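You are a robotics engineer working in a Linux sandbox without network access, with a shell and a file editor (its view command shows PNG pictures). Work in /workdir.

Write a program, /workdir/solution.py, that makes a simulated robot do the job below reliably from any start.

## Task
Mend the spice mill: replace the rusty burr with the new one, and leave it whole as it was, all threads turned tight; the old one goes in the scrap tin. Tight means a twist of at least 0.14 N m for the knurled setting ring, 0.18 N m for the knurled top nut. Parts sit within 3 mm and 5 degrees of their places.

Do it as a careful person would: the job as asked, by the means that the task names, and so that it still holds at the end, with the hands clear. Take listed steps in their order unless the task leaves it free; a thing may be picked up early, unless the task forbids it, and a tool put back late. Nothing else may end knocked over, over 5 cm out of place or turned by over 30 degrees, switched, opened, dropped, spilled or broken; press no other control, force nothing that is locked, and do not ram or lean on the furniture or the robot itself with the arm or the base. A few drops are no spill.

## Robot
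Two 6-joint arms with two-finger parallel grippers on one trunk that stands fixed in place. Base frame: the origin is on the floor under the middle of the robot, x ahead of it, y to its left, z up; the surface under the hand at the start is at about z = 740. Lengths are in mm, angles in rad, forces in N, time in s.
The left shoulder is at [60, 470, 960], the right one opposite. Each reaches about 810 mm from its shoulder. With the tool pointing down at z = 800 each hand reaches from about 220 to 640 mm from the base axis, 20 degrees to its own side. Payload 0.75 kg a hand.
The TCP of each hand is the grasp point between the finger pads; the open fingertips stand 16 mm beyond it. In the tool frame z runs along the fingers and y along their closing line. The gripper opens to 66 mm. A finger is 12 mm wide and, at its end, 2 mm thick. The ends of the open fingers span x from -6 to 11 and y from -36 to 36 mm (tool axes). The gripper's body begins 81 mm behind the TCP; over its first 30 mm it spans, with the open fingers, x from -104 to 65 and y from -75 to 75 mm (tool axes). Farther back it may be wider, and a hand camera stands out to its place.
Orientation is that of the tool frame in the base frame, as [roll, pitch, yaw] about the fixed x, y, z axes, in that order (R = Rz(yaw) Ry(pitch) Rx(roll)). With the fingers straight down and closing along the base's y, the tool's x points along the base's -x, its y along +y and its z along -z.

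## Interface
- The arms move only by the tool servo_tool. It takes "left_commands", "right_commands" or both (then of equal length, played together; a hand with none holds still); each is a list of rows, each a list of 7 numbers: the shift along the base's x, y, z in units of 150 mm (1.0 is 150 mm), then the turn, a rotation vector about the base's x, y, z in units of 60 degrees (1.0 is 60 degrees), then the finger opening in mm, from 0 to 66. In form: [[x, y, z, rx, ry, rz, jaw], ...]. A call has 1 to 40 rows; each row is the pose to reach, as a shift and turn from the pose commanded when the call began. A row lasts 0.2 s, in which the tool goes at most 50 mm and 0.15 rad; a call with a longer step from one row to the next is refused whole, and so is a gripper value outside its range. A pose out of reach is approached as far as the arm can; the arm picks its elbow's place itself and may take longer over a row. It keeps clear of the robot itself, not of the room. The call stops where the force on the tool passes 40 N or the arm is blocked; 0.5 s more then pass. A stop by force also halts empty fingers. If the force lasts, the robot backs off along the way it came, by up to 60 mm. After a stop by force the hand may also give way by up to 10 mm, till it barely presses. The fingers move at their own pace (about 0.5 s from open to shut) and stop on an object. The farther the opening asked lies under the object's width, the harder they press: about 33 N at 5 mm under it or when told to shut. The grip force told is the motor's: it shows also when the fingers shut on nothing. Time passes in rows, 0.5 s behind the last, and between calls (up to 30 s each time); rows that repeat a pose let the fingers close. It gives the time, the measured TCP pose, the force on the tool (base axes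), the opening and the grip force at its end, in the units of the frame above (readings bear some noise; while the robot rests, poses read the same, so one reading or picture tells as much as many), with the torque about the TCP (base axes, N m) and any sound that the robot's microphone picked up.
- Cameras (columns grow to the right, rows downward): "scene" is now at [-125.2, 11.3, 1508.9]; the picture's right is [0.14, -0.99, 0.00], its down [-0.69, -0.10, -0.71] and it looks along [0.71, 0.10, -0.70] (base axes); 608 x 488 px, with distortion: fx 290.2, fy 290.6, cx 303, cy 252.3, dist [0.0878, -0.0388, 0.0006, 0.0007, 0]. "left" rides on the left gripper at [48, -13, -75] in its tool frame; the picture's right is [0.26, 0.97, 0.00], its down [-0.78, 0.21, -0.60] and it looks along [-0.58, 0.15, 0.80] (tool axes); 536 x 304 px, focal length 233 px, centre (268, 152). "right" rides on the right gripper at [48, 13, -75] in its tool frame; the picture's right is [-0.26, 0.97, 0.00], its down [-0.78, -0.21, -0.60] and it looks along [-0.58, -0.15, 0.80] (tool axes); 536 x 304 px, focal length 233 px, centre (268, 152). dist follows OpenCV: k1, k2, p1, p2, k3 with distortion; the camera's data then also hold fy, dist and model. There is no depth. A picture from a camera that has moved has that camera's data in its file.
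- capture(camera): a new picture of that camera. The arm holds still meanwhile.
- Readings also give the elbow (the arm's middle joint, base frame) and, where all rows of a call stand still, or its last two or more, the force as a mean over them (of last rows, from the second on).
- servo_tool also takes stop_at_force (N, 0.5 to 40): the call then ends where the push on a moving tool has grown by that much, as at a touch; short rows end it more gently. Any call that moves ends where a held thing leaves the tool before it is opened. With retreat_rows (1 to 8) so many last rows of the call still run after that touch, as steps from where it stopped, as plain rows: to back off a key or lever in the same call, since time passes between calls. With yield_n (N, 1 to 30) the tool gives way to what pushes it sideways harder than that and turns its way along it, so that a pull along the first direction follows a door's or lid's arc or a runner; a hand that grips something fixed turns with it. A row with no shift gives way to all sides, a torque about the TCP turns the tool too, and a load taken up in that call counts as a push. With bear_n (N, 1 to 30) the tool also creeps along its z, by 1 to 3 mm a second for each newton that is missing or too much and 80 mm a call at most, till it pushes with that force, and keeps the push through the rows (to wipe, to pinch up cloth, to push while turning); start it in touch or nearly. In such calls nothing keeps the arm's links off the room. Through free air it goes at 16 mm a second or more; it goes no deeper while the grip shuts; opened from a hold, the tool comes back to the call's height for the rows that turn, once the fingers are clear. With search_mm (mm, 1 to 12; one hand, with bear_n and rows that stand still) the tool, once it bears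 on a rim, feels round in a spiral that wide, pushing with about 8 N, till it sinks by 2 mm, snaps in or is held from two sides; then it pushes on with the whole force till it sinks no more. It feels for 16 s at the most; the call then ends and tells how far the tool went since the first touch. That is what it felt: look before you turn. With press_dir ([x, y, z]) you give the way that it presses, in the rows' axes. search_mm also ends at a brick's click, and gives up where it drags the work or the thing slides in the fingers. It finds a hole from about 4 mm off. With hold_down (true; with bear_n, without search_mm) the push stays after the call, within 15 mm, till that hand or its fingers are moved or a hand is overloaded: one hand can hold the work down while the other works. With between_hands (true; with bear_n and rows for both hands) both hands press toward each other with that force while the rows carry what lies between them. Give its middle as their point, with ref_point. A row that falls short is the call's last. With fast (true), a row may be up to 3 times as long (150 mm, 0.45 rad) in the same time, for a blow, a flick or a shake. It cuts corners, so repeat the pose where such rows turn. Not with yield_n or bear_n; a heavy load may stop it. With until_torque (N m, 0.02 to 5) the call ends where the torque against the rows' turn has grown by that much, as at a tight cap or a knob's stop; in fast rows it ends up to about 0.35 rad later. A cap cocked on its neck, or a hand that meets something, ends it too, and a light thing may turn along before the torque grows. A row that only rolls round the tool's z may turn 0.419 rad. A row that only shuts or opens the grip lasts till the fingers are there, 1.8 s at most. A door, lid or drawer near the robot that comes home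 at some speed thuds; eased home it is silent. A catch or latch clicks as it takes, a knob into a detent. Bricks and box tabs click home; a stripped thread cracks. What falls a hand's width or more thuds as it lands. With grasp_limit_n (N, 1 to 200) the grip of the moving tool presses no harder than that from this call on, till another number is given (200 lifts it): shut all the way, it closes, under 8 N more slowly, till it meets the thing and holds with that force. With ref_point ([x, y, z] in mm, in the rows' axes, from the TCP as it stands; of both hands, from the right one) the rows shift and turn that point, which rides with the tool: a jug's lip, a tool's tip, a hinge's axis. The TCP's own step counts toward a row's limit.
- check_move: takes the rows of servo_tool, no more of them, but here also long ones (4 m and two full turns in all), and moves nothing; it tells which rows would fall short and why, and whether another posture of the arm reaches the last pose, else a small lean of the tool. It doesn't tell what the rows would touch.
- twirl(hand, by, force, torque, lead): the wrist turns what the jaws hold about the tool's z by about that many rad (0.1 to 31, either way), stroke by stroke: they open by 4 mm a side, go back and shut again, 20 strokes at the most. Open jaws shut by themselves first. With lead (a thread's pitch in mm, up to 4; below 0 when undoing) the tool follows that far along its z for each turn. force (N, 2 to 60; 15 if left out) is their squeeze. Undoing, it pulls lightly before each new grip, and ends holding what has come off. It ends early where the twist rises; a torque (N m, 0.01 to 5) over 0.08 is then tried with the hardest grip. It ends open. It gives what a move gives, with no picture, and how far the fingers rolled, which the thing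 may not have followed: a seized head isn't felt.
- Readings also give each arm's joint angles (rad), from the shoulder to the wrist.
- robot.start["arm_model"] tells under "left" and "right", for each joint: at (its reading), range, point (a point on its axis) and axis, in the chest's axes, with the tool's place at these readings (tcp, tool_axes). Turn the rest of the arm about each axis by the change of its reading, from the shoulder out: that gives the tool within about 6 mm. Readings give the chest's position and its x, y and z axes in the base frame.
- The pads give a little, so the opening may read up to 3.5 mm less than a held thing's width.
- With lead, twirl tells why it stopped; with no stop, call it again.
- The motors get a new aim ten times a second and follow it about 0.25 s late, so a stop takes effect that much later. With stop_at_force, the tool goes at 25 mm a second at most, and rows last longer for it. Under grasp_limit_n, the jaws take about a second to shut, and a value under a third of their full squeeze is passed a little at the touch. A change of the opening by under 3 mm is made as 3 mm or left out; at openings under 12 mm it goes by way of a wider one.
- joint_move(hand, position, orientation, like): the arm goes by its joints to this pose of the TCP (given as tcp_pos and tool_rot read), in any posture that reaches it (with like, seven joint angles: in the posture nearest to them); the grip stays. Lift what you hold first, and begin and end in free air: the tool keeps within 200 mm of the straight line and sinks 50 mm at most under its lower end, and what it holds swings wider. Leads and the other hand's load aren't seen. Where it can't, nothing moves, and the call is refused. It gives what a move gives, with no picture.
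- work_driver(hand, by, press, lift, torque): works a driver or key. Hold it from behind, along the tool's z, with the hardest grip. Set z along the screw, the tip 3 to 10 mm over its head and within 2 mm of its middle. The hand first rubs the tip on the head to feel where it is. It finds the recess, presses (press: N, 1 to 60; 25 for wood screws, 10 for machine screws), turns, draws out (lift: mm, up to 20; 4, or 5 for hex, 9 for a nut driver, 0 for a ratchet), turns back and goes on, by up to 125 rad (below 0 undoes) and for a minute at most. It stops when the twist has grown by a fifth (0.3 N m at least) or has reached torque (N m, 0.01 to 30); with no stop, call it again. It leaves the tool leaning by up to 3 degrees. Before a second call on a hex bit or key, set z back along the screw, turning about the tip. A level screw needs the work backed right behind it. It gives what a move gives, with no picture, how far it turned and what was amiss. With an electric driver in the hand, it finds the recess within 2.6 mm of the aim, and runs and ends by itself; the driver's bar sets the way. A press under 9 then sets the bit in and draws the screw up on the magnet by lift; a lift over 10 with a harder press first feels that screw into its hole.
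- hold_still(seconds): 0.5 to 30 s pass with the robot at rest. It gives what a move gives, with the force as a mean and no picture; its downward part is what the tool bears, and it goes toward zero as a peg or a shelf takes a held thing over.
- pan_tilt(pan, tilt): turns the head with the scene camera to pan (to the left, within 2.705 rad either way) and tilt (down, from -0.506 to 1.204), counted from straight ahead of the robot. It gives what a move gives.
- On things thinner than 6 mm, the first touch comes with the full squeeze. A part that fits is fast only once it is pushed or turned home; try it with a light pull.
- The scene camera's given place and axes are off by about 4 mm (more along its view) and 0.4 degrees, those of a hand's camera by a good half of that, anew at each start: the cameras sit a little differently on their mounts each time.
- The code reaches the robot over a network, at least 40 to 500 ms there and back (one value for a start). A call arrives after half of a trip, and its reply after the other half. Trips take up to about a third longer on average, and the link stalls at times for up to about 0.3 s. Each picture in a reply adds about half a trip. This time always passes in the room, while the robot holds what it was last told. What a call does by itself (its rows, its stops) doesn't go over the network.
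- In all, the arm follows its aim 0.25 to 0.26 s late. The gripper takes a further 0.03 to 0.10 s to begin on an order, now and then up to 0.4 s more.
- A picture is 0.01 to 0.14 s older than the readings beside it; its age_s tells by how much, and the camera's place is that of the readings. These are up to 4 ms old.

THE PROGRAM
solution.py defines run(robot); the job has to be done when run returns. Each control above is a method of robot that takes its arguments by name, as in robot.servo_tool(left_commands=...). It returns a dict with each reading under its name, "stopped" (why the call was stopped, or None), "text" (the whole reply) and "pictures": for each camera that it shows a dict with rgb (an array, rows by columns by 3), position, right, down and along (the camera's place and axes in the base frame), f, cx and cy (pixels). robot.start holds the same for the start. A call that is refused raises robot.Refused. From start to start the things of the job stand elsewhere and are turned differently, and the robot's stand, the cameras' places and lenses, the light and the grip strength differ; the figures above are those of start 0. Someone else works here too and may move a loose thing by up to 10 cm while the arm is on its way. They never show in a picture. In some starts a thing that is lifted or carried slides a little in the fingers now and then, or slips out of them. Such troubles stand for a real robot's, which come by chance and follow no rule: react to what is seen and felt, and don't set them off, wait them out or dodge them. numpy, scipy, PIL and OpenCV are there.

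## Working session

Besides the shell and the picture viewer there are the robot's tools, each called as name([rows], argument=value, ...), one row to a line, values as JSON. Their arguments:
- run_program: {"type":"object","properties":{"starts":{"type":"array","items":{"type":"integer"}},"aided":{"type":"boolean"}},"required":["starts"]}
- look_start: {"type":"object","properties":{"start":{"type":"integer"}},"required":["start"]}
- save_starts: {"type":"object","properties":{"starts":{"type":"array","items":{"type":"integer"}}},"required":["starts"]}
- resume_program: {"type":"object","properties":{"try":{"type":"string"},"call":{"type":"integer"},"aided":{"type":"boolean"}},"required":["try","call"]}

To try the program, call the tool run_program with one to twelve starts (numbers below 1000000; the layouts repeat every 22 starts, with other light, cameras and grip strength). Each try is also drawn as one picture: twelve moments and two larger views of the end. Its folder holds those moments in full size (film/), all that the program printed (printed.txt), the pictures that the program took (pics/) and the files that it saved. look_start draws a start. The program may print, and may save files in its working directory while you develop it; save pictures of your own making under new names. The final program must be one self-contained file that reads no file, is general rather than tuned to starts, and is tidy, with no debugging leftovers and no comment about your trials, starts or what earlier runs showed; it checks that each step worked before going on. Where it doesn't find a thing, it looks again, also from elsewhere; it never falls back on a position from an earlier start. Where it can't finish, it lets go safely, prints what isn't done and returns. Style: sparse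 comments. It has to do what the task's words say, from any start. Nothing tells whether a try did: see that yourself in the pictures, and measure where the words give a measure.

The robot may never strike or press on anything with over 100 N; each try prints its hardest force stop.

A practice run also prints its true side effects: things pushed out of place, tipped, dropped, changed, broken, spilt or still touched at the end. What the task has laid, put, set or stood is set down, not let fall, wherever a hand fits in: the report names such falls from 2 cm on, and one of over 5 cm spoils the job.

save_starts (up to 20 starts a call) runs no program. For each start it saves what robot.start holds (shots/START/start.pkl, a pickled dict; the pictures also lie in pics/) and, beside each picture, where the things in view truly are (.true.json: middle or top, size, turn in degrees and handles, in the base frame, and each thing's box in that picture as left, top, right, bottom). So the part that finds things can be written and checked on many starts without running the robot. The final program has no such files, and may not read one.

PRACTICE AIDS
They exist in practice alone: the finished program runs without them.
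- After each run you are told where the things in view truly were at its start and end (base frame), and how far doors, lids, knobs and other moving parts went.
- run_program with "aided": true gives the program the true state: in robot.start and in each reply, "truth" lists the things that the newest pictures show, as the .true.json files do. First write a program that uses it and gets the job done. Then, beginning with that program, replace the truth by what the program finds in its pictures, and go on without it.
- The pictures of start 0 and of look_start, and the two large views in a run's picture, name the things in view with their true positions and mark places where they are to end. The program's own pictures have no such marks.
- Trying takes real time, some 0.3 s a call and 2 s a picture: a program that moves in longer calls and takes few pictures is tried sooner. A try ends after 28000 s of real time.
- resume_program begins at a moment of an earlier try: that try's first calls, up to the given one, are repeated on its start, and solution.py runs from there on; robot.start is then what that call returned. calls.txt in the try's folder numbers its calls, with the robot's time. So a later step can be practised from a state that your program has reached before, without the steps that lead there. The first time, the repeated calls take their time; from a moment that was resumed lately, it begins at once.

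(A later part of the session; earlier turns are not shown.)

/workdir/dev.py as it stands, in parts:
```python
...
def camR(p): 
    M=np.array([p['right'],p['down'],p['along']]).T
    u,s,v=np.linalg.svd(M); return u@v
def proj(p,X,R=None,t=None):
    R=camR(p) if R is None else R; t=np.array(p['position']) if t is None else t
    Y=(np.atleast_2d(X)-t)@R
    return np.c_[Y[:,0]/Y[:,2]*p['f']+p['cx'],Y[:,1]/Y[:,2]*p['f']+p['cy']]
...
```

```bash
cd /workdir; ls runs/004_start1; head -52 runs/004_start1/printed.txt | sed 's/ T \[.*q / /; s/ p \[[^]]*\]//' | cut -c1-170
```

```text
calls.txt
film
film.png
log.pkl
pics
printed.txt
solution.py
 t 7.4 e [ 0.5  4.  -3.9] er [1.7  0.57 0.01] F [-3.5  3.7 -1.3] [0.754, 0.805, 0.0, 0.511, -0.014, 1.854, 0.749]
 t 8.4 e [  1.8   3.1 -13.8] er [2.38 1.1  0.3 ] F [ 4.7 -4.5  0.2] [0.754, 0.778, 0.0, 0.73, -0.017, 1.677, 0.757]
hold t 9.7 e [  1.8   3.1 -13.7] er [2.38 0.98 0.3 ] F [ 4.3 -3.8  0.5] [0.754, 0.777, 0.0, 0.731, -0.017, 1.676, 0.757]
hold t 10.9 e [  1.6   3.1 -13.6] er [2.38 0.98 0.3 ] F [ 3.8 -3.8  1.4] [0.754, 0.777, 0.0, 0.731, -0.017, 1.676, 0.757]
hold t 12.2 e [  1.5   3.1 -13.4] er [2.38 0.98 0.3 ] F [ 4.  -2.7 -0.1] [0.756, 0.777, 0.0, 0.733, -0.017, 1.676, 0.757]
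ax0 1 t 13.0 e [  0.4   3.1 -13.3] er [2.38 0.98 0.3 ] F [ 1.1 -1.7  0.1] [0.756, 0.777, 0.0, 0.733, -0.017, 1.676, 0.757]
ax0 2 t 13.8 e [ -0.5   2.9 -12. ] er [2.38 0.98 0.3 ] F [-1.7  1.2 -1. ] [0.756, 0.777, 0.0, 0.728, -0.019, 1.679, 0.757]
ax0 3 t 14.7 e [-0.8  2.1 -8.7] er [2.09 0.69 0.31] F [-1.7  2.1 -0.8] [0.756, 0.777, 0.0, 0.716, -0.019, 1.684, 0.757]
ax0 4 t 15.5 e [-1.4  1.8 -7.7] er [1.98 0.64 0.31] F [-1.7  2.8 -1. ] [0.756, 0.777, 0.0, 0.712, -0.019, 1.686, 0.757]
ax0 5 t 16.3 e [-2.4  1.5 -5.3] er [1.92 0.41 0.31] F [-3.3  2.6 -1.5] [0.756, 0.777, 0.0, 0.703, -0.019, 1.691, 0.757]
ax0 6 t 17.2 e [-2.9  1.1 -3.8] er [1.81 0.29 0.32] F [-3.2  3.1 -1.3] [0.756, 0.777, 0.0, 0.698, -0.019, 1.693, 0.757]
ax0 5 t 18.0 e [-1.8  1.  -3.8] er [1.81 0.29 0.32] F [-1.2  1.  -0.6] [0.756, 0.777, 0.0, 0.698, -0.019, 1.693, 0.757]
ax0 4 t 18.9 e [ 0.   0.6 -3.9] er [1.58 0.12 0.2 ] F [ 0.3 -0.5  0.8] [0.756, 0.777, 0.0, 0.698, -0.019, 1.688, 0.757]
ax0 3 t 19.7 e [ 0.2  1.1 -6.9] er [1.81 0.4  0.2 ] F [ 2.2 -1.5  1. ] [0.756, 0.777, 0.0, 0.709, -0.019, 1.682, 0.757]
ax0 2 t 20.5 e [ 1.   1.2 -8.1] er [1.92 0.4  0.2 ] F [ 2.6 -2.9  1. ] [0.756, 0.777, 0.0, 0.714, -0.019, 1.681, 0.757]
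ax0 1 t 21.3 e [  0.6   2.8 -13.9] er [2.38 0.92 0.19] F [ 3.9 -3.9  1. ] [0.756, 0.775, 0.0, 0.735, -0.019, 1.672, 0.757]
ax0 0 t 22.2 e [  1.5   2.8 -13.9] er [2.38 0.92 0.19] F [ 3.6 -3.5  0.4] [0.756, 0.775, 0.0, 0.737, -0.019, 1.672, 0.757]
ax1 1 t 23.0 e [  1.    2.4 -14.8] er [2.38 0.92 0.19] F [ 4.  -3.4 -0.5] [0.756, 0.771, 0.0, 0.745, -0.019, 1.667, 0.757]
ax1 2 t 23.9 e [  0.5   1.8 -14.9] er [2.38 1.04 0.18] F [ 4.4 -3.5  1.2] [0.756, 0.768, 0.0, 0.75, -0.019, 1.665, 0.757]
ax1 3 t 24.7 e [  0.    0.9 -15. ] er [2.38 1.04 0.18] F [ 4.5 -3.7  0.7] [0.756, 0.764, 0.0, 0.759, -0.019, 1.66, 0.757]
ax1 4 t 25.6 e [ -0.7   0.5 -14.3] er [2.38 1.04 0.18] F [ 3.7 -4.5  0.7] [0.756, 0.761, 0.0, 0.763, -0.019, 1.66, 0.757]
ax1 5 t 26.4 e [ -1.3   0.3 -14.2] er [2.38 0.92 0.19] F [ 4.1 -4.1  0. ] [0.756, 0.752, 0.0, 0.778, -0.019, 1.651, 0.757]
ax1 6 t 27.2 e [ -1.5  -0.4 -14. ] er [2.38 0.92 0.19] F [ 3.9 -4.   0.7] [0.756, 0.75, 0.0, 0.782, -0.019, 1.651, 0.757]
ax1 5 t 28.0 e [ -1.5   0.7 -13.9] er [2.38 0.92 0.19] F [ 2.8 -1.5  0.2] [0.756, 0.75, 0.0, 0.782, -0.019, 1.651, 0.757]
ax1 4 t 28.9 e [ -2.    1.9 -13.8] er [2.5  0.98 0.18] F [ 0.1 -1.3 -0.2] [0.756, 0.75, 0.0, 0.782, -0.019, 1.653, 0.757]
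ax1 3 t 29.7 e [ -1.8   2.8 -13. ] er [2.44 0.98 0.19] F [-0.7  1.6 -0.8] [0.756, 0.75, 0.0, 0.778, -0.019, 1.655, 0.757]
ax1 2 t 30.5 e [-1.5  3.4 -9.4] er [2.32 0.81 0.19] F [-2.   2.2 -1.4] [0.756, 0.75, 0.0, 0.768, -0.019, 1.662, 0.757]
ax1 1 t 31.4 e [-1.5  4.3 -9.3] er [2.32 0.81 0.19] F [-1.1  1.3 -1. ] [0.756, 0.75, 0.0, 0.766, -0.019, 1.663, 0.757]
ax1 0 t 32.2 e [-0.7  4.4 -6.2] er [1.98 0.52 0.2 ] F [-3.3  3.5 -1.6] [0.756, 0.75, 0.0, 0.756, -0.019, 1.667, 0.757]
ax2 1 t 33.1 e [-0.4  4.1 -4.1] er [1.87 0.4  0.2 ] F [-3.   3.7 -1.4] [0.756, 0.75, 0.0, 0.744, -0.019, 1.674, 0.757]
ax2 2 t 33.9 e [-0.6  4.3 -5. ] er [1.87 0.4  0.2 ] F [-2.5  3.3 -1.2] [0.756, 0.75, 0.0, 0.744, -0.019, 1.677, 0.757]
ax2 3 t 34.8 e [-0.6  4.2 -6. ] er [1.87 0.4  0.2 ] F [-1.6  0.4 -1.5] [0.756, 0.75, 0.0, 0.744, -0.019, 1.677, 0.757]
ax2 4 t 35.6 e [-0.6  4.1 -6.4] er [1.98 0.46 0.2 ] F [-3.   3.2 -1.5] [0.756, 0.75, 0.0, 0.742, -0.019, 1.679, 0.757]
ax2 5 t 36.5 e [-0.4  3.8 -3.8] er [1.81 0.29 0.2 ] F [-3.4  2.9 -1.5] [0.756, 0.75, 0.0, 0.728, -0.019, 1.688, 0.757]
ax2 6 t 37.3 e [-0.4  3.8 -4.8] er [1.81 0.29 0.2 ] F [-4.2  4.1 -1.3] [0.757, 0.752, 0.0, 0.728, -0.019, 1.688, 0.757]
ax2 5 t 38.2 e [-0.4  3.7 -3.7] er [1.81 0.29 0.2 ] F [-2.6  1.9 -0.7] [0.757, 0.752, 0.0, 0.728, -0.019, 1.688, 0.757]
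ax2 4 t 39.0 e [ 0.2  3.  -2.9] er [1.7  0.12 0.2 ] F [-1.4  0.9  1. ] [0.757, 0.752, 0.0, 0.728, -0.019, 1.684, 0.757]
ax2 3 t 39.8 e [ 0.2  3.  -2.8] er [1.7  0.23 0.2 ] F [-1.5  1.9 -0.6] [0.757, 0.754, 0.0, 0.728, -0.019, 1.684, 0.757]
ax2 2 t 40.7 e [ 0.6  2.9 -4.1] er [1.7  0.12 0.2 ] F [ 1.4 -1.1  0.2] [0.757, 0.754, 0.0, 0.735, -0.019, 1.676, 0.757]
ax2 1 t 41.5 e [ 0.8  2.6 -3.5] er [1.58 0.12 0.2 ] F [ 1.4 -1.2  0.7] [0.757, 0.754, 0.0, 0.737, -0.019, 1.672, 0.757]
ax2 0 t 42.3 e [ 0.8  2.6 -2.6] er [1.58 0.12 0.2 ] F [0.4 0.  0.7] [0.757, 0.754, 0.0, 0.737, -0.019, 1.672, 0.757]
ry 1 t 43.2 e [-1.9  1.9 -4.5] er [1.7  0.09 0.06] F [-3.   2.7 -0.5] [0.757, 0.761, 0.0, 0.73, -0.009, 1.686, 0.757]
ry 2 t 44.1 e [-3.4  0.3 -3.8] er [1.69 0.12 0.03] F [-4.1  3.8 -1.7] [0.757, 0.778, 0.0, 0.695, 0.003, 1.716, 0.757]
ry 3 t 44.9 e [-3.3  0.1 -4.3] er [ 1.81  0.09 -0.06] F [-2.9  2.3 -1.4] [0.754, 0.799, 0.0, 0.66, 0.014, 1.745, 0.754]
ry 2 t 45.7 e [-0.8 -0.1 -8.1] er [1.92 0.41 0.02] F [ 2.6 -3.3  0.4] [0.754, 0.799, 0.0, 0.672, 0.005, 1.724, 0.754]
ry 1 t 46.6 e [  0.9   1.3 -12.6] er [2.27 1.12 0.03] F [ 4.7 -3.2  0.6] [0.754, 0.798, 0.0, 0.689, -0.003, 1.709, 0.754]
ry 0 t 47.6 e [  2.7   3.3 -14.2] er [2.5  0.92 0.3 ] F [ 4.  -4.2  0.5] [0.754, 0.78, 0.0, 0.728, -0.021, 1.676, 0.756]
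rx 1 t 48.6 e [ 1.5  4.8 -9.7] er [2.13 0.81 0.31] F [-2.6  2.2 -1.6] [0.757, 0.777, 0.0, 0.717, -0.028, 1.695, 0.757]
rx 2 t 49.4 e [ 0.7  4.6 -3.6] er [1.7  0.29 0.2 ] F [-3.4  3.3 -1.3] [0.763, 0.78, 0.0, 0.691, -0.042, 1.719, 0.759]
rx 3 t 50.2 e [ 0.8  4.4 -3.1] er [1.62 0.52 0.2 ] F [-3.9  3.8 -1.4] [0.766, 0.801, 0.0, 0.654, -0.052, 1.751, 0.761]
rx 2 t 51.2 e [ 1.7  2.7 -9.6] er [2.22 0.29 0.26] F [ 2.2 -2.9  1.1] [0.766, 0.799, 0.0, 0.675, -0.049, 1.723, 0.764]
rx 1 t 52.0 e [ -0.4   0.6 -14.3] er [2.81 1.04 0.18] F [ 3.3 -4.4  1.3] [0.766, 0.799, 0.0, 0.693, -0.035, 1.709, 0.764]
```

```bash
cd /workdir; cat >> dev.py <<'EOF'
J6=[0,1,3,4,5,6]
class Kin:
    def __init__(s,m,chest=(0,0,960)):
        s.q0=np.array(m['at'])[J6]; s.pt=np.array(m['point'])[J6]+chest; a=np.array(m['axis'])[J6]; s.ax=a/np.linalg.norm(a,axis=1)[:,None]
        s.tcp=np.array(m['tcp'])+chest; u,_,v=np.linalg.svd(np.array(m['tool_axes']).T); s.R0=u@v
    def fk(s,q,full=False):
        R=np.eye(3); t=np.zeros(3); A=[];P=[]
        for j in range(6):
            A.append(R@s.ax[j]); P.append(R@s.pt[j]+t)
            Rj=cv2.Rodrigues(s.ax[j]*(q[j]-s.q0[j]))[0]
            t=t+R@(s.pt[j]-Rj@s.pt[j]); R=R@Rj
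        p=R@s.tcp+t; R=R@s.R0
        if full:
            A=np.array(A);P=np.array(P)
            return p,R,np.vstack([np.cross(A,p-P).T,A.T]),A,P
        return p,R
    def ik(s,p,R,q):
        q=np.array(q,float)
        for i in range(40):
            a,B,J,_,_=s.fk(q,True); e=np.r_[p-a,cv2.Rodrigues(R@B.T)[0].ravel()]
            W=np.r_[1,1,1,200,200,200]; J=J*W[:,None]; e=e*W
            if np.abs(e).max()<1e-3: break
            d=np.linalg.solve(J.T@J+1e-2*np.eye(6),J.T@e); q+=d*min(1,0.3/np.abs(d).max())
        return q
def rpose(r,h): return np.array(r[h+'_tcp_pos']),Rot.from_euler('xyz',r[h+'_tool_rot']).as_matrix()
def rq(r,h): return np.array(r[h+'_joint angles'])[J6]
def rv(R): return cv2.Rodrigues(R)[0].ravel()
EOF
python3 -c "
from dev import *
D=pickle.load(open('runs/004_start1/log.pkl','rb')); K=Kin(D['model']['left'])
E=[];prev=None
for i,l in enumerate(D['log']):
    if l['kind']!='move' or l['h']!='left': continue
    r=l['r']; q=rq(r,'left'); p,R=rpose(r,'left'); a,B=K.fk(q); E.append(np.r_[a-p,np.degrees(rv(B@R.T))])
    qc=K.ik(*l['cmd']['left'],q); qm=K.ik(p,R,q)
    if prev is not None and (i<48 and i>5 or i>110 and i<150): print(i,'dcmd',np.round(1000*(qc-prev[0])).astype(int),'dq',np.round(1000*(qm-prev[1])).astype(int),'err',np.round(1000*(qm-qc)).astype(int))
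    prev=qc,qm
E=np.array(E);print(E.mean(0),E.std(0),np.abs(E).max(0))
print(D['log'][-2]['r'].keys()); print(D['log'][-1]['pic'].keys())
"
```

```text
6 dcmd [-1  4 -8  0  4 -1] dq [0 0 0 0 0 0] err [  2  34 -17 -19  24   6]
7 dcmd [-1  5 -8  0  4 -1] dq [ 0  2 -8  0  6  0] err [  3  31 -16 -19  26   7]
8 dcmd [-1  5 -8  0  4 -1] dq [  0  -1 -10   0   4   0] err [  5  26 -18 -18  26   9]
9 dcmd [-1  5 -9  0  4 -1] dq [ 0  1 -5  1  2  0] err [  6  22 -15 -18  24   9]
10 dcmd [-1  5 -9  0  4 -1] dq [ 1 -2 -4 -2  3  1] err [  8  15 -10 -20  23  12]
11 dcmd [-1  5 -9  0  4 -1] dq [ 0  1 -8  0  3  0] err [  9  12  -9 -20  23  13]
12 dcmd [ 1 -5  9  0 -4  1] dq [ 0  1 -2  0  1  0] err [  8  18 -20 -20  27  11]
13 dcmd [ 1 -5  9  0 -4  1] dq [-1 -1  2  1 -6 -3] err [  6  22 -27 -19  25   8]
14 dcmd [ 1 -5  9  0 -4  1] dq [ 0  1  9  1 -3  0] err [  5  27 -26 -18  26   7]
15 dcmd [ 1 -5  8  0 -4  1] dq [ 1  0  5 -1 -3  1] err [  4  31 -30 -20  27   6]
16 dcmd [ 1 -5  8  0 -4  1] dq [-1 -1 21  0 -8  0] err [  3  35 -17 -19  22   4]
17 dcmd [ 1 -4  8  0 -4  1] dq [0 0 1 0 0 0] err [  1  39 -24 -19  25   3]
18 dcmd [-1 -4  8  0 -3 -1] dq [ 0 -5 13  0 -7  0] err [  3  38 -19 -19  22   4]
19 dcmd [-1 -4  7  0 -3 -1] dq [ 0 -2  4  1 -1  0] err [  4  40 -22 -18  24   5]
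20 dcmd [-1 -4  7  0 -3 -1] dq [ 0 -3  5  0 -3  1] err [  5  41 -24 -18  25   7]
21 dcmd [-1 -4  7  0 -3 -1] dq [ 0 -5  8  0 -2  0] err [  7  40 -24 -18  26   9]
22 dcmd [-1 -4  7  0 -3 -1] dq [ 0 -8 14 -1 -7  0] err [  8  36 -17 -19  22  10]
23 dcmd [-1 -4  7  0 -3 -1] dq [ 0 -2  3  0 -1  0] err [ 10  38 -21 -19  24  12]
24 dcmd [ 1  4 -7  0  3  1] dq [0 0 0 0 0 0] err [  8  34 -14 -19  21  10]
25 dcmd [ 1  4 -7  0  3  1] dq [ 1  0  1 -1  2  1] err [  7  29  -6 -20  19   9]
26 dcmd [ 1  4 -7  0  3  1] dq [ 0  1 -4  1  3  0] err [  6  26  -3 -19  19   8]
27 dcmd [ 1  4 -7  0  3  1] dq [  0   0 -12  -1   8   0] err [  5  22  -7 -20  24   6]
28 dcmd [ 1  4 -7  0  3  1] dq [ 0  0 -1  0  1  0] err [  3  18  -1 -20  21   5]
29 dcmd [ 1  4 -8  0  3  1] dq [ 0 -1 -9  1  2  0] err [  2  13  -2 -19  20   4]
30 dcmd [ 0  0 -4  0  4  0] dq [  0   0 -11   0   8   0] err [  2  13  -9 -19  24   4]
31 dcmd [ 0  0 -4  0  4  0] dq [ 0 -2  3  0 -1  0] err [  2  11  -2 -19  19   4]
32 dcmd [ 0  1 -4  0  4  0] dq [ 0  0 -1  0  0  0] err [  2  10   1 -19  16   4]
33 dcmd [ 0  1 -4  0  4  0] dq [ 0  3 -8 -1  7  0] err [  2  13  -2 -20  19   4]
34 dcmd [ 0  1 -4  0  4  0] dq [  0  -1 -10   0   7   0] err [  3  11  -8 -20  22   4]
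35 dcmd [ 0  1 -4  0  4  0] dq [0 0 0 0 0 0] err [  3  11  -3 -20  18   4]
36 dcmd [ 0 -1  4  0 -4  0] dq [ 0  0 -1  0  1  0] err [  3  12  -9 -20  23   4]
37 dcmd [ 0 -1  4  0 -4  0] dq [ 0  1 -2 -1 -3  0] err [  3  14 -15 -20  23   5]
38 dcmd [ 0 -1  4  0 -4  0] dq [-1  1  1  1  0  0] err [  3  16 -19 -19  27   4]
39 dcmd [ 0 -1  4  0 -4  0] dq [  0  -1   9  -1 -10   0] err [  3  15 -14 -20  21   4]
40 dcmd [ 0  0  4  0 -4  0] dq [ 0  0  1  1 -2  0] err [  2  16 -18 -19  22   4]
41 dcmd [ 0  0  4  0 -4  0] dq [0 0 0 0 0 0] err [  2  17 -21 -19  25   4]
42 dcmd [ -4  16 -29  12  26  -3] dq [ 1  7 -6 10 13 -1] err [  7   8   1 -20  12   7]
43 dcmd [ -4  17 -30  12  27  -3] dq [ -1  18 -34  12  30   1] err [ 11   8  -3 -20  16  10]
44 dcmd [ -4  18 -32  12  27  -2] dq [ -4  20 -35  10  29  -3] err [ 12  11  -6 -22  17   9]
45 dcmd [  4 -18  32 -12 -27   2] dq [  1   1  11 -10 -19   0] err [  8  29 -27 -20  25   7]
46 dcmd [  4 -17  30 -12 -27   3] dq [ -1   0  16  -8 -15  -2] err [  3  46 -41 -16  37   2]
47 dcmd [  4 -16  29 -12 -26   3] dq [  1 -18  38 -17 -33   4] err [  0  44 -33 -21  30   3]
111 dcmd [  82 -206  328    0 -122   82] dq [  72 -225  356   -1 -136   68] err [-12  40 -41  22  43 -12]
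113 dcmd [  31 -157  306 -130  -48 -654] dq [  32 -156  295 -131  -34 -649] err [-11  42 -52  22  57  -7]
115 dcmd [-435 -305  334  235   29 -748] dq [-414 -315  337  213   32 -729] err [ 10  32 -48  -1  60  13]
117 dcmd [ 420  584 -942  -19  259 1664] dq [ 400  583 -948    9  245 1646] err [-10  30 -55  27  46  -6]
119 dcmd [  -47  -538   977  -140  -498 -1106] dq [  -32  -536   989  -150  -488 -1104] err [  4  32 -43  17  56  -3]
121 dcmd [ -34   79 -304    4  243  176] dq [ -36   65 -298    8  241  164] err [  2  19 -37  22  54 -15]
123 dcmd [ -73  -15  199  124 -272 -240] dq [ -68    1  194  112 -274 -221] err [  7  35 -42   9  51   3]
125 dcmd [-392 -321  227    4  184 -868] dq [-382 -326  222   -8  188 -851] err [ 17  31 -47  -2  55  20]
127 dcmd [ 522  241 -157 -196 -310 1277] dq [ 497  222 -143 -166 -307 1230] err [ -7  11 -33  28  58 -27]
129 dcmd [ -392  -223   178   169   433 -1018] dq [-371 -197  159  146  432 -978] err [ 15  37 -52   5  56  12]
131 dcmd [ 523  289 -270 -153 -459 1647] dq [ 496  257 -238 -127 -477 1604] err [-12   6 -20  30  39 -31]
133 dcmd [   3   83  -55  -82  133 -172] dq [   2   82  -51  -83  128 -157] err [-13   4 -16  29  34 -17]
135 dcmd [ -571  -568   598    95   -57 -1630] dq [ -529  -549   564    60   -25 -1591] err [ 28  23 -50  -6  67  22]
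137 dcmd [-37  52 -72 -13  -1   3] dq [-42  43 -57 -10  -1  -5] err [ 23  15 -36  -3  67  14]
139 dcmd [ 323  415 -530   37  156  434] dq [ 299  422 -534   46  151  408] err [ -1  21 -40   5  62 -12]
141 dcmd [-189 -425  516  119 -280  -45] dq [-175 -417  508  114 -280  -24] err [ 14  29 -48   0  63   9]
143 dcmd [-118  268 -149 -299  172 -340] dq [-119  251 -131 -298  172 -351] err [ 12  12 -30   2  63  -2]
145 dcmd [-170 -280  100  382  187  -53] dq [-155 -268   89  370  174  -23] err [ 28  24 -40 -10  50  27]
147 dcmd [  80  135    4 -118 -331 -169] dq [  61  119    2 -116 -314 -178] err [  8   8 -42  -8  66  18]
149 dcmd [ 219   40 -117  104  388  374] dq [ 209   45 -103  109  378  358] err [ -1  13 -28  -3  56   2]
[-0.08 -0.03  0.06  0.01  0.   -0.01] [0.25 0.24 0.31 0.06 0.06 0.06] [0.82 0.65 1.01 0.15 0.16 0.19]
dict_keys(['stopped', 'text', 'time', 'left_tcp_pos', 'left_tool_rot', 'left_ft_force', 'left_torque', 'left_opening', 'left_finger_force', 'left_joint angles', 'left_elbow', 'right_tcp_pos', 'right_tool_rot', 'right_ft_force', 'right_torque', 'right_opening', 'right_finger_force', 'right_joint angles', 'right_elbow', "left joints allow a turn about the tool's z of", 'chest position', 'chest axes', 'head pan, tilt', 'truth', 'pictures'])
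dict_keys(['position', 'right', 'down', 'along', 'f', 'cx', 'cy', 'fy', 'dist', 'model', 'age_s', 'rgb'])
```

```bash
cd /workdir; cat > sfm.py <<'EOF'
from dev import *
import sys, scipy.sparse as sp, scipy.sparse.linalg as spl
def sfm(run,hand):
    D=pickle.load(open(run+'/log.pkl','rb'))
    caps=[l for l in D['log'] if l['kind']=='cap' and l['cam']==hand]
    G=np.array([cv2.cvtColor(c['pic']['rgb'],cv2.COLOR_RGB2GRAY) for c in caps])
    dark=np.percentile(G,85,axis=0)<70
    mask=(cv2.dilate(cv2.morphologyEx(dark.astype(np.uint8),cv2.MORPH_OPEN,np.ones((3,3))),np.ones((11,11)))==0).astype(np.uint8)*255
    cv2.imwrite('tmp/mask.png',mask)
    sift=cv2.SIFT_create(1500,contrastThreshold=0.015)
    F=[]
    for g,c in zip(G,caps):
        k,d=sift.detectAndCompute(g,mask); p=c['pic']
        u=(np.array([a.pt for a in k])-0.25-[p['cx'],p['cy']])/p['f']
        d=np.sqrt(d/d.sum(1,keepdims=True)); F.append((u,d.astype(np.float32)))
    Rs=[camR(c['pic']) for c in caps]; ts=[np.array(c['pic']['position']) for c in caps]
    n=len(caps); par={}
    def find(a):
        while par.setdefault(a,a)!=a: par[a]=par[par[a]]; a=par[a]
        return a
    for i in range(n):
        for j in range(i):
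            S=F[i][1]@F[j][1].T; b=S.argmax(1); s1=S.max(1); back=S.argmax(0); S[np.arange(len(b)),b]=-1; s2=S.max(1)
            ok=(np.sqrt(np.maximum(2-2*s1,0))<0.75*np.sqrt(2-2*s2))&(back[b]==np.arange(len(b)))
            a=np.nonzero(ok)[0]; b=b[a]
            if len(a)<18: continue
            E,inl=cv2.findEssentialMat(F[i][0][a],F[j][0][b],np.eye(3),cv2.RANSAC,0.999,1/233)
            if inl is None or inl.sum()<16: continue
            for x,y in zip(a[inl.ravel()>0],b[inl.ravel()>0]): par[find((i,x))]=find((j,y))
    tr={}
    for a in list(par): tr.setdefault(find(a),[]).append(a)
    tr=[t for t in tr.values() if len(t)>=3 and len({a[0] for a in t})==len(t)]
    ci=[];pi=[];uv=[];X=[]
    for t in tr:
        A=np.zeros((3,3));b=np.zeros(3);ds=[]
        for i,k in t:
            d=Rs[i]@np.r_[F[i][0][k],1]; d/=np.linalg.norm(d); M=np.eye(3)-np.outer(d,d); A+=M;b+=M@ts[i]; ds.append(d)
        x=np.linalg.solve(A+1e-9*np.eye(3),b)
        if min((x-ts[i])@d for (i,k),d in zip(t,ds))<60 or np.linalg.eigvalsh(A)[0]<0.004*len(t): x=ts[t[0][0]]+ds[0]*1500
        for i,k in t: ci.append(i);pi.append(len(X));uv.append(F[i][0][k])
        X.append(x)
    ci=np.array(ci);pi=np.array(pi);uv=np.array(uv);X=np.array(X);X0=X.copy()
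    R=np.array(Rs);T=np.array(ts);T0=T.copy();R0=R.copy()
    def skew(v):
        S=np.zeros((len(v),3,3));S[:,0,1]=-v[:,2];S[:,0,2]=v[:,1];S[:,1,2]=-v[:,0];return S-S.transpose(0,2,1)
    for it in range(60):
        sc=max(0.6,30*0.85**it)
        V=X[pi]-T[ci]; Y=np.einsum('nij,ni->nj',R[ci],V); z=np.maximum(Y[:,2],20)
        r=(Y[:,:2]/z[:,None]-uv)*233; e=np.linalg.norm(r,axis=1); w=1/np.sqrt(1+(e/sc)**2)*(Y[:,2]>20)
        P=np.zeros((len(z),2,3));P[:,0,0]=P[:,1,1]=1/z;P[:,:,2]=-Y[:,:2]/z[:,None]**2;P*=233*w[:,None,None]
        JX=P@R[ci].transpose(0,2,1); Jc=np.concatenate([-JX,JX@skew(V)],2); r=r*w[:,None]
        rows=np.arange(2*len(z)).reshape(-1,2,1)
        Js=sp.csr_matrix((np.concatenate([Jc,JX],2).ravel(),(np.broadcast_to(rows,(len(z),2,9)).ravel(),np.broadcast_to(np.concatenate([6*ci[:,None]+np.arange(6),6*n+3*pi[:,None]+np.arange(3)],1)[:,None,:],(len(z),2,9)).ravel())),shape=(2*len(z),6*n+3*len(X)))
        pw=np.r_[np.tile([1/30.**2]*3+[1/.2**2]*3,n),np.full(3*len(X),1/2000.**2)]
        pr=np.r_[np.c_[T-T0,Rot.from_matrix(R@R0.transpose(0,2,1)).as_rotvec()].ravel(),(X-X0).ravel()*0]
        H=(Js.T@Js).tocsc(); H=H+sp.diags(pw+H.diagonal()*(1e-3 if it<20 else 1e-7)); d=-spl.spsolve(H,Js.T@r.ravel()+pw*pr)
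        dc=d[:6*n].reshape(n,6); T=T+dc[:,:3]; R=Rot.from_rotvec(dc[:,3:]).as_matrix()@R; X=X+d[6*n:].reshape(-1,3)
    good=e<1.5
    print('pts',len(X),'obs',len(e),'inl',good.mean(),'rms',np.sqrt((e[good]**2).mean()),'percam',np.bincount(ci[good],minlength=n))
    out=dict(R=R,T=T,X=X,ci=ci,pi=pi,uv=uv,good=good,caps=caps,model=D['model'],truth=D['T'])
    pickle.dump(out,open(run+f'/sfm_{hand}.pkl','wb')); return out
if __name__=='__main__': sfm(sys.argv[1],sys.argv[2])
EOF
time python3 sfm.py runs/004_start1 left; python3 -c "
from dev import *
S=pickle.load(open('runs/004_start1/sfm_left.pkl','rb'))
for i,c in enumerate(S['caps']):
    p=c['pic']; 
    if i<26 or i>64 or i%4==0: print(i,S['T'][i]-p['position'],np.degrees(rv(S['R'][i]@camR(p).T)),rq(c['r'],'left'))
X=S['X']; print(np.histogram(X[:,2],np.arange(700,800,5)))
"
```

```text
pts 2505 obs 13471 inl 0.8643010912330191 rms 0.4891301263574941 percam [151 174 179 158 143 174 166 129  25   4 165 127 124 137 166 161 126 128 112  95  94  88 129 132 153 177 184 211 139 155 241 161 256 197 233 163 182 249 273
 229 187 141 240 236 203 239 200 205 185 183 205 158 214 238 194 220 152 275 163 224 297 161 201 168 236 187   9   5   3   2   4   0   0  18]
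0 [ 2.71  2.73 -1.43] [ 0.22 -0.45 -0.37] [ 0.76  0.77  0.74 -0.02  1.67  0.76]
1 [1.9  1.84 0.44] [ 0.09 -0.63 -0.65] [ 0.84  0.56  1.07 -0.02  1.54  0.84]
2 [ 2.41 -1.43 -1.74] [ 0.1  -0.55 -0.23] [ 0.76  0.73  0.79 -0.01  1.64  0.07]
3 [ 2.37 -1.17 -0.7 ] [ 0.11 -0.49 -0.67] [ 0.76  0.48  1.2  -0.01  1.48  0.07]
4 [ 0.23 -3.69 -1.53] [ 0.1  -0.38 -0.27] [ 0.76  0.73  0.79 -0.    1.64 -0.64]
5 [-0.31 -3.12 -2.51] [ 0.18 -0.34 -0.6 ] [ 0.69  0.53  1.13 -0.    1.5  -0.71]
6 [-2.65 -4.25 -2.05] [ 0.06 -0.18 -0.27] [ 0.74  0.72  0.79  0.01  1.63 -1.34]
7 [-2.99 -2.23 -3.41] [ 0.31 -0.   -0.3 ] [ 0.64  0.7   0.83  0.01  1.63 -1.45]
8 [-4.53 -2.59  4.84] [ 0.61 -0.63 -0.63] [ 0.74  0.74  0.77  0.02  1.66 -2.04]
9 [ 1.42 -1.84  7.42] [ 1.04 -0.15 -0.37] [ 0.68  0.99  0.26  0.02  1.91 -2.11]
10 [-2.58 -4.71 -2.24] [ 0.07 -0.17 -0.33] [ 0.75  0.76  0.75 -0.02  1.66 -1.35]
11 [-3.26 -2.81 -2.68] [ 0.33 -0.02 -0.29] [ 0.65  0.71  0.81 -0.02  1.65 -1.45]
12 [ 1.72 -2.48 -1.57] [ 0.1  -0.47 -0.21] [ 0.75  0.76  0.7  -0.02  1.7  -0.3 ]
13 [ 1.16 -2.54 -0.91] [ 0.17 -0.4  -0.59] [ 0.73  0.5   1.16 -0.02  1.53 -0.32]
14 [ 3.17  2.69 -1.7 ] [ 0.28 -0.38 -0.15] [ 0.75  0.8   0.65 -0.01  1.75  0.75]
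15 [ 2.2   2.12 -0.32] [ 0.1  -0.66 -0.55] [ 0.83  0.59  1.01 -0.    1.61  0.83]
16 [ 0.81  4.47 -2.4 ] [ 0.46 -0.48 -0.09] [0.75 0.79 0.66 0.01 1.74 1.44]
17 [0.61 3.38 0.04] [ 0.21 -0.55 -0.13] [0.85 0.79 0.67 0.02 1.76 1.55]
18 [-0.66  5.75 -1.57] [ 0.49 -0.03 -0.05] [0.75 0.79 0.69 0.02 1.71 2.14]
19 [ 1.14  5.74 -0.82] [0.35 0.04 0.45] [0.79 0.96 0.32 0.02 1.89 2.19]
20 [-2.3   4.99  0.02] [ 0.33 -0.01 -0.12] [ 0.77  0.76  0.74 -0.01  1.65  2.5 ]
21 [-1.24  4.79  0.26] [0.3  0.06 0.39] [ 0.79  0.96  0.32 -0.01  1.86  2.53]
22 [ 0.89  4.73 -1.17] [ 0.41 -0.31 -0.15] [0.76 0.77 0.73 0.01 1.67 1.63]
23 [0.53 3.42 0.31] [ 0.23 -0.58 -0.02] [0.86 0.8  0.62 0.01 1.74 1.73]
24 [ 2.8   2.13 -1.71] [ 0.23 -0.45 -0.21] [0.75 0.8  0.69 0.02 1.71 0.76]
25 [ 2.31  1.47 -0.74] [ 0.1  -0.69 -0.57] [0.82 0.57 1.04 0.02 1.57 0.82]
28 [3.29 2.71 0.83] [-0.08 -0.52  0.04] [0.84 0.68 0.73 0.11 1.81 1.09]
32 [-2.39  2.41 -1.72] [ 0.7   0.16 -0.7 ] [ 0.33 -0.11  1.84  0.07  1.48 -0.92]
36 [ 2.44 -0.97  4.55] [-0.16 -0.63 -0.98] [ 0.95  0.25  1.56 -0.15  1.25  0.78]
40 [-0.15  1.49  2.09] [ 0.68 -0.31 -0.89] [ 0.5  -0.25  2.04  0.05  1.1  -0.43]
44 [-1.81  0.68 -1.17] [ 0.34 -0.1  -0.78] [ 0.5  -0.1   1.9   0.12  1.51 -0.63]
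48 [-0.1  -0.83 -1.55] [ 0.2  -0.27 -0.86] [ 0.65  0.2   1.6  -0.07  1.45 -0.49]
52 [3.77 0.38 1.6 ] [ 0.15 -0.82 -0.4 ] [ 0.86  0.41  1.16 -0.04  1.47  0.59]
56 [ 1.88 -0.38 -1.01] [ 0.15 -0.5  -0.61] [0.73 0.4  1.32 0.14 1.46 0.18]
60 [ 0.36 -0.25  0.77] [ 0.39 -0.34 -0.77] [ 0.62 -0.02  1.73 -0.02  1.36 -0.57]
64 [ 3.12 -0.94  2.29] [ 0.04 -0.58 -0.78] [ 0.83  0.25  1.45 -0.09  1.43  0.16]
65 [ 0.62 -1.15  3.19] [ 0.04 -0.47 -1.24] [ 0.82 -0.08  1.96 -0.17  1.24  0.16]
66 [ 6.53  7.04 -9.95] [-1.52  0.48 -1.68] [ 0.62  0.05  2.24  0.01  0.88 -0.3 ]
67 [  4.92   9.48 -18.97] [-0.78 -0.45 -3.49] [ 0.62  0.21  2.29  0.01  0.67 -0.3 ]
68 [-34.2  -23.37  21.34] [5.67 1.8  6.53] [ 0.49  0.28  2.19  0.01  0.71 -0.64]
69 [  4.46 -13.43  -3.46] [ 2.63  1.43 -3.88] [0.88 0.33 2.1  0.03 0.74 0.32]
70 [ -0.01 -13.16   2.08] [ 0.31  0.33 -0.96] [0.88 0.2  2.03 0.03 0.96 0.34]
71 [0. 0. 0.] [0. 0. 0.] [1.06 0.37 1.74 0.03 1.05 1.03]
72 [0. 0. 0.] [0. 0. 0.] [1.06 0.48 1.78 0.03 0.89 1.03]
73 [0.63 0.59 3.91] [-0.73  0.38 -2.02] [0.83 0.   2.19 0.02 0.98 0.15]
(array([ 13,  14,  23,  47,  51, 104, 180, 201, 230, 229, 147, 108,  73,  46,  47,  32,  30,  25,  47]), array([700, 705, 710, 715, 720, 725, 730, 735, 740, 745, 750, 755, 760, 765, 770, 775, 780, 785, 790, 795]))
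real	8m17.100s
user	8m26.356s
sys	0m10.518s
```

```bash
cd /workdir; cat > errfit.py <<'EOF'
from dev import *
from scipy.optimize import least_squares
S=pickle.load(open('runs/004_start1/sfm_left.pkl','rb')); K=Kin(S['model']['left'])
cnt=np.bincount(S['ci'][S['good']],minlength=len(S['caps'])); idx=np.nonzero(cnt>60)[0]
X=S['X']; pc=np.bincount(S['pi'][S['good']],minlength=len(X))
sel=(pc>=5)&(np.abs(X[:,2]-740)<40)&(X[:,0]<700)&(np.hypot(X[:,0]-457,X[:,1]-97)>80)&(np.abs(X[:,1]-150)<280)
P=X[sel]; f=least_squares(lambda a:P[:,2]-a[0]-a[1]*(P[:,0]-457)-a[2]*(P[:,1]-97),[740,0,0],loss='cauchy',f_scale=1)
print(len(P),f.x[0],np.degrees(f.x[1:]),np.median(np.abs(f.fun)))
nrm=np.array([-f.x[1],-f.x[2],1]);nrm/=np.linalg.norm(nrm); p0=np.array([457,97,f.x[0]])
dat=[]
for i in idx:
    c=S['caps'][i]; p,R=rpose(c['r'],'left'); q=K.ik(p,R,rq(c['r'],'left')); pic=c['pic']
    dat.append((q,R.T@(pic['position']-p),R.T@camR(pic),S['T'][i],S['R'][i]))
ct=np.mean([d[1] for d in dat],0); cR=Rot.from_matrix([d[2] for d in dat]).mean().as_matrix(); print(ct,cR)
def res(x,mode):
    G=Rot.from_rotvec(x[:3]).as_matrix(); s=1+x[6]; out=[]
    for q,_,_,T,R in dat:
        dq=x[13:19].copy()
        if mode>=1:
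            p,B,J,A,Pj=K.fk(q,True)
            lev=lambda j,pt: np.cross(A[j],pt-Pj[j])[2]
            dq[1]+=x[19]*lev(1,Pj[2])/300+x[20]*lev(1,Pj[4])/300; dq[2]+=x[21]*lev(2,Pj[4])/300; dq[3]+=x[22]*lev(3,p)/300; dq[4]+=x[23]*lev(4,p)/300
        p,B=K.fk(q+dq); tc=p+B@(ct+x[7:10]); Rc=B@Rot.from_rotvec(x[10:13]).as_matrix()@cR
        out.append(np.r_[G@(T-p0)*s+[457,97,740]+x[3:6]-tc,rv(G@R@Rc.T)*300])
    return np.r_[np.ravel(out),(G@nrm)[:2]*3000,x[3:6]*[.3,.3,3],x[7:10]/4,x[10:13]*100,x[13:]*5]
for mode in (0,1):
    f=least_squares(res,np.zeros(24),args=(mode,),x_scale='jac'); r=f.fun[:6*len(dat)].reshape(-1,6)
    print('mode',mode,'res mm',r[:,:3].std(0),'deg',np.degrees(r[:,3:].std(0)/300))
    x=f.x; print(' G',np.degrees(x[:3]),x[3:6],'scale',x[6],'cam',x[7:10],np.degrees(x[10:13]),'dq',np.degrees(x[13:19]),np.degrees(x[19:]))
print(np.c_[idx,r[:,:3],np.degrees(r[:,3:]/300)][::2])
EOF
python3 errfit.py
```

```text
215 740.1200613118444 [-1.86 -1.96] 3.8020557583145007
[ 47.03 -12.64 -74.61] [[ 0.26 -0.78 -0.58]
 [ 0.97  0.2   0.15]
 [-0.   -0.6   0.8 ]]
mode 0 res mm [0.55 0.61 0.78] deg [0.09 0.15 0.1 ]
 G [ 1.87 -1.9  -2.89] [ 3.37 -3.14 -0.24] scale -0.013094041179841772 cam [-4.56  1.25  0.49] [-0.23 -0.18  0.  ] dq [ 2.13  0.81 -0.42 -3.   -0.58 -1.07] [0. 0. 0. 0. 0.]
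mode 1 res mm [0.51 0.53 0.8 ] deg [0.06 0.11 0.11]
 G [ 1.88 -1.89 -2.8 ] [ 2.63 -2.45 -0.12] scale -0.011066106677957746 cam [-4.35  1.16  1.16] [-0.17 -0.13  0.  ] dq [ 2.16  0.05  0.31 -3.03 -0.42 -0.96] [-0.06 -0.3   0.63 -0.04  0.03]
[[ 0.   -0.22  1.18  0.69 -0.12 -0.04 -0.16]
 [ 2.   -0.17  0.26  0.03 -0.02  0.   -0.13]
 [ 4.   -0.   -0.07 -0.14 -0.01  0.13 -0.04]
 [ 6.   -0.09 -0.58 -0.7   0.03  0.13 -0.1 ]
 [10.    0.25 -0.81 -0.65  0.01  0.14 -0.12]
 [12.   -0.23 -0.05 -0.1  -0.08 -0.02 -0.12]
 [14.    0.29  0.61  0.89 -0.09 -0.08 -0.18]
 [16.   -0.71  0.15 -0.27  0.05 -0.29 -0.15]
 [18.    1.03  0.38  0.33  0.11  0.02 -0.  ]
 [20.    1.09  0.36  1.76  0.09  0.   -0.01]
 [22.    0.49  0.07  1.    0.04 -0.07  0.04]
 [24.    0.02  0.75  0.77 -0.09 -0.06 -0.15]
 [26.   -0.27  0.37 -0.88 -0.03  0.16  0.03]
 [28.   -0.47  0.76  0.71 -0.08  0.   -0.11]
 [30.   -0.02 -0.7  -0.28  0.04  0.13 -0.  ]
 [32.    0.07 -0.53  0.73  0.04 -0.18  0.09]
 [34.   -0.18 -0.23  0.26  0.04 -0.07  0.15]
 [36.    0.04  0.64 -1.11  0.06  0.13 -0.02]
 [38.    0.39  0.73  0.49  0.08 -0.09  0.08]
 [40.    0.51  0.23  0.6   0.    0.    0.03]
 [42.   -0.09 -0.5   0.71 -0.   -0.18  0.1 ]
 [44.   -0.14 -0.42 -0.06  0.    0.01  0.18]
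 [46.    0.29 -1.14  0.11  0.04  0.09  0.04]
 [48.   -0.08  0.16 -0.5   0.01 -0.07  0.01]
 [50.    0.36  0.05  0.99  0.15 -0.1   0.13]
 [52.   -0.91 -0.33 -1.17  0.04 -0.07 -0.01]
 [54.    0.51 -0.32  0.12 -0.04 -0.03  0.11]
 [56.    0.12 -0.7   0.23  0.01  0.11  0.18]
 [58.   -0.42  0.   -1.63  0.15  0.06 -0.15]
 [60.   -0.22 -0.68 -0.3   0.06  0.05  0.06]
 [62.   -0.09 -0.53  0.41  0.02  0.01 -0.02]
 [64.   -0.16  0.12 -0.36  0.03  0.12 -0.03]]
```

```bash
cd /workdir; python3 -c "
from dev import *
S=pickle.load(open('runs/004_start1/sfm_left.pkl','rb'))
ims=[]
for i in [15,30,41,66,67,70,71,72]:
    p=S['caps'][i]['pic']; u=proj(p,[457,97,830])[0]; x0=int(np.clip(u[0]-110,0,536-220))
    im=(255*(p['rgb'][:230,x0:x0+220,::-1]/255.)**0.7).astype(np.uint8)[::-1,::-1]
    ims.append(cv2.resize(im,None,fx=2,fy=2,interpolation=cv2.INTER_CUBIC))
cv2.imwrite('tmp/m.png',np.vstack([np.hstack(ims[:4]),np.hstack(ims[4:])]))
ims=[cv2.imread(f'shots/{s}/pics/000_left.png')[::-1,::-1][60:240,150:390] for s in range(20)]
cv2.imwrite('tmp/m1.png',np.vstack([np.hstack(ims[i*5:i*5+5]) for i in range(4)]))
"
```

```text
(no output)
```

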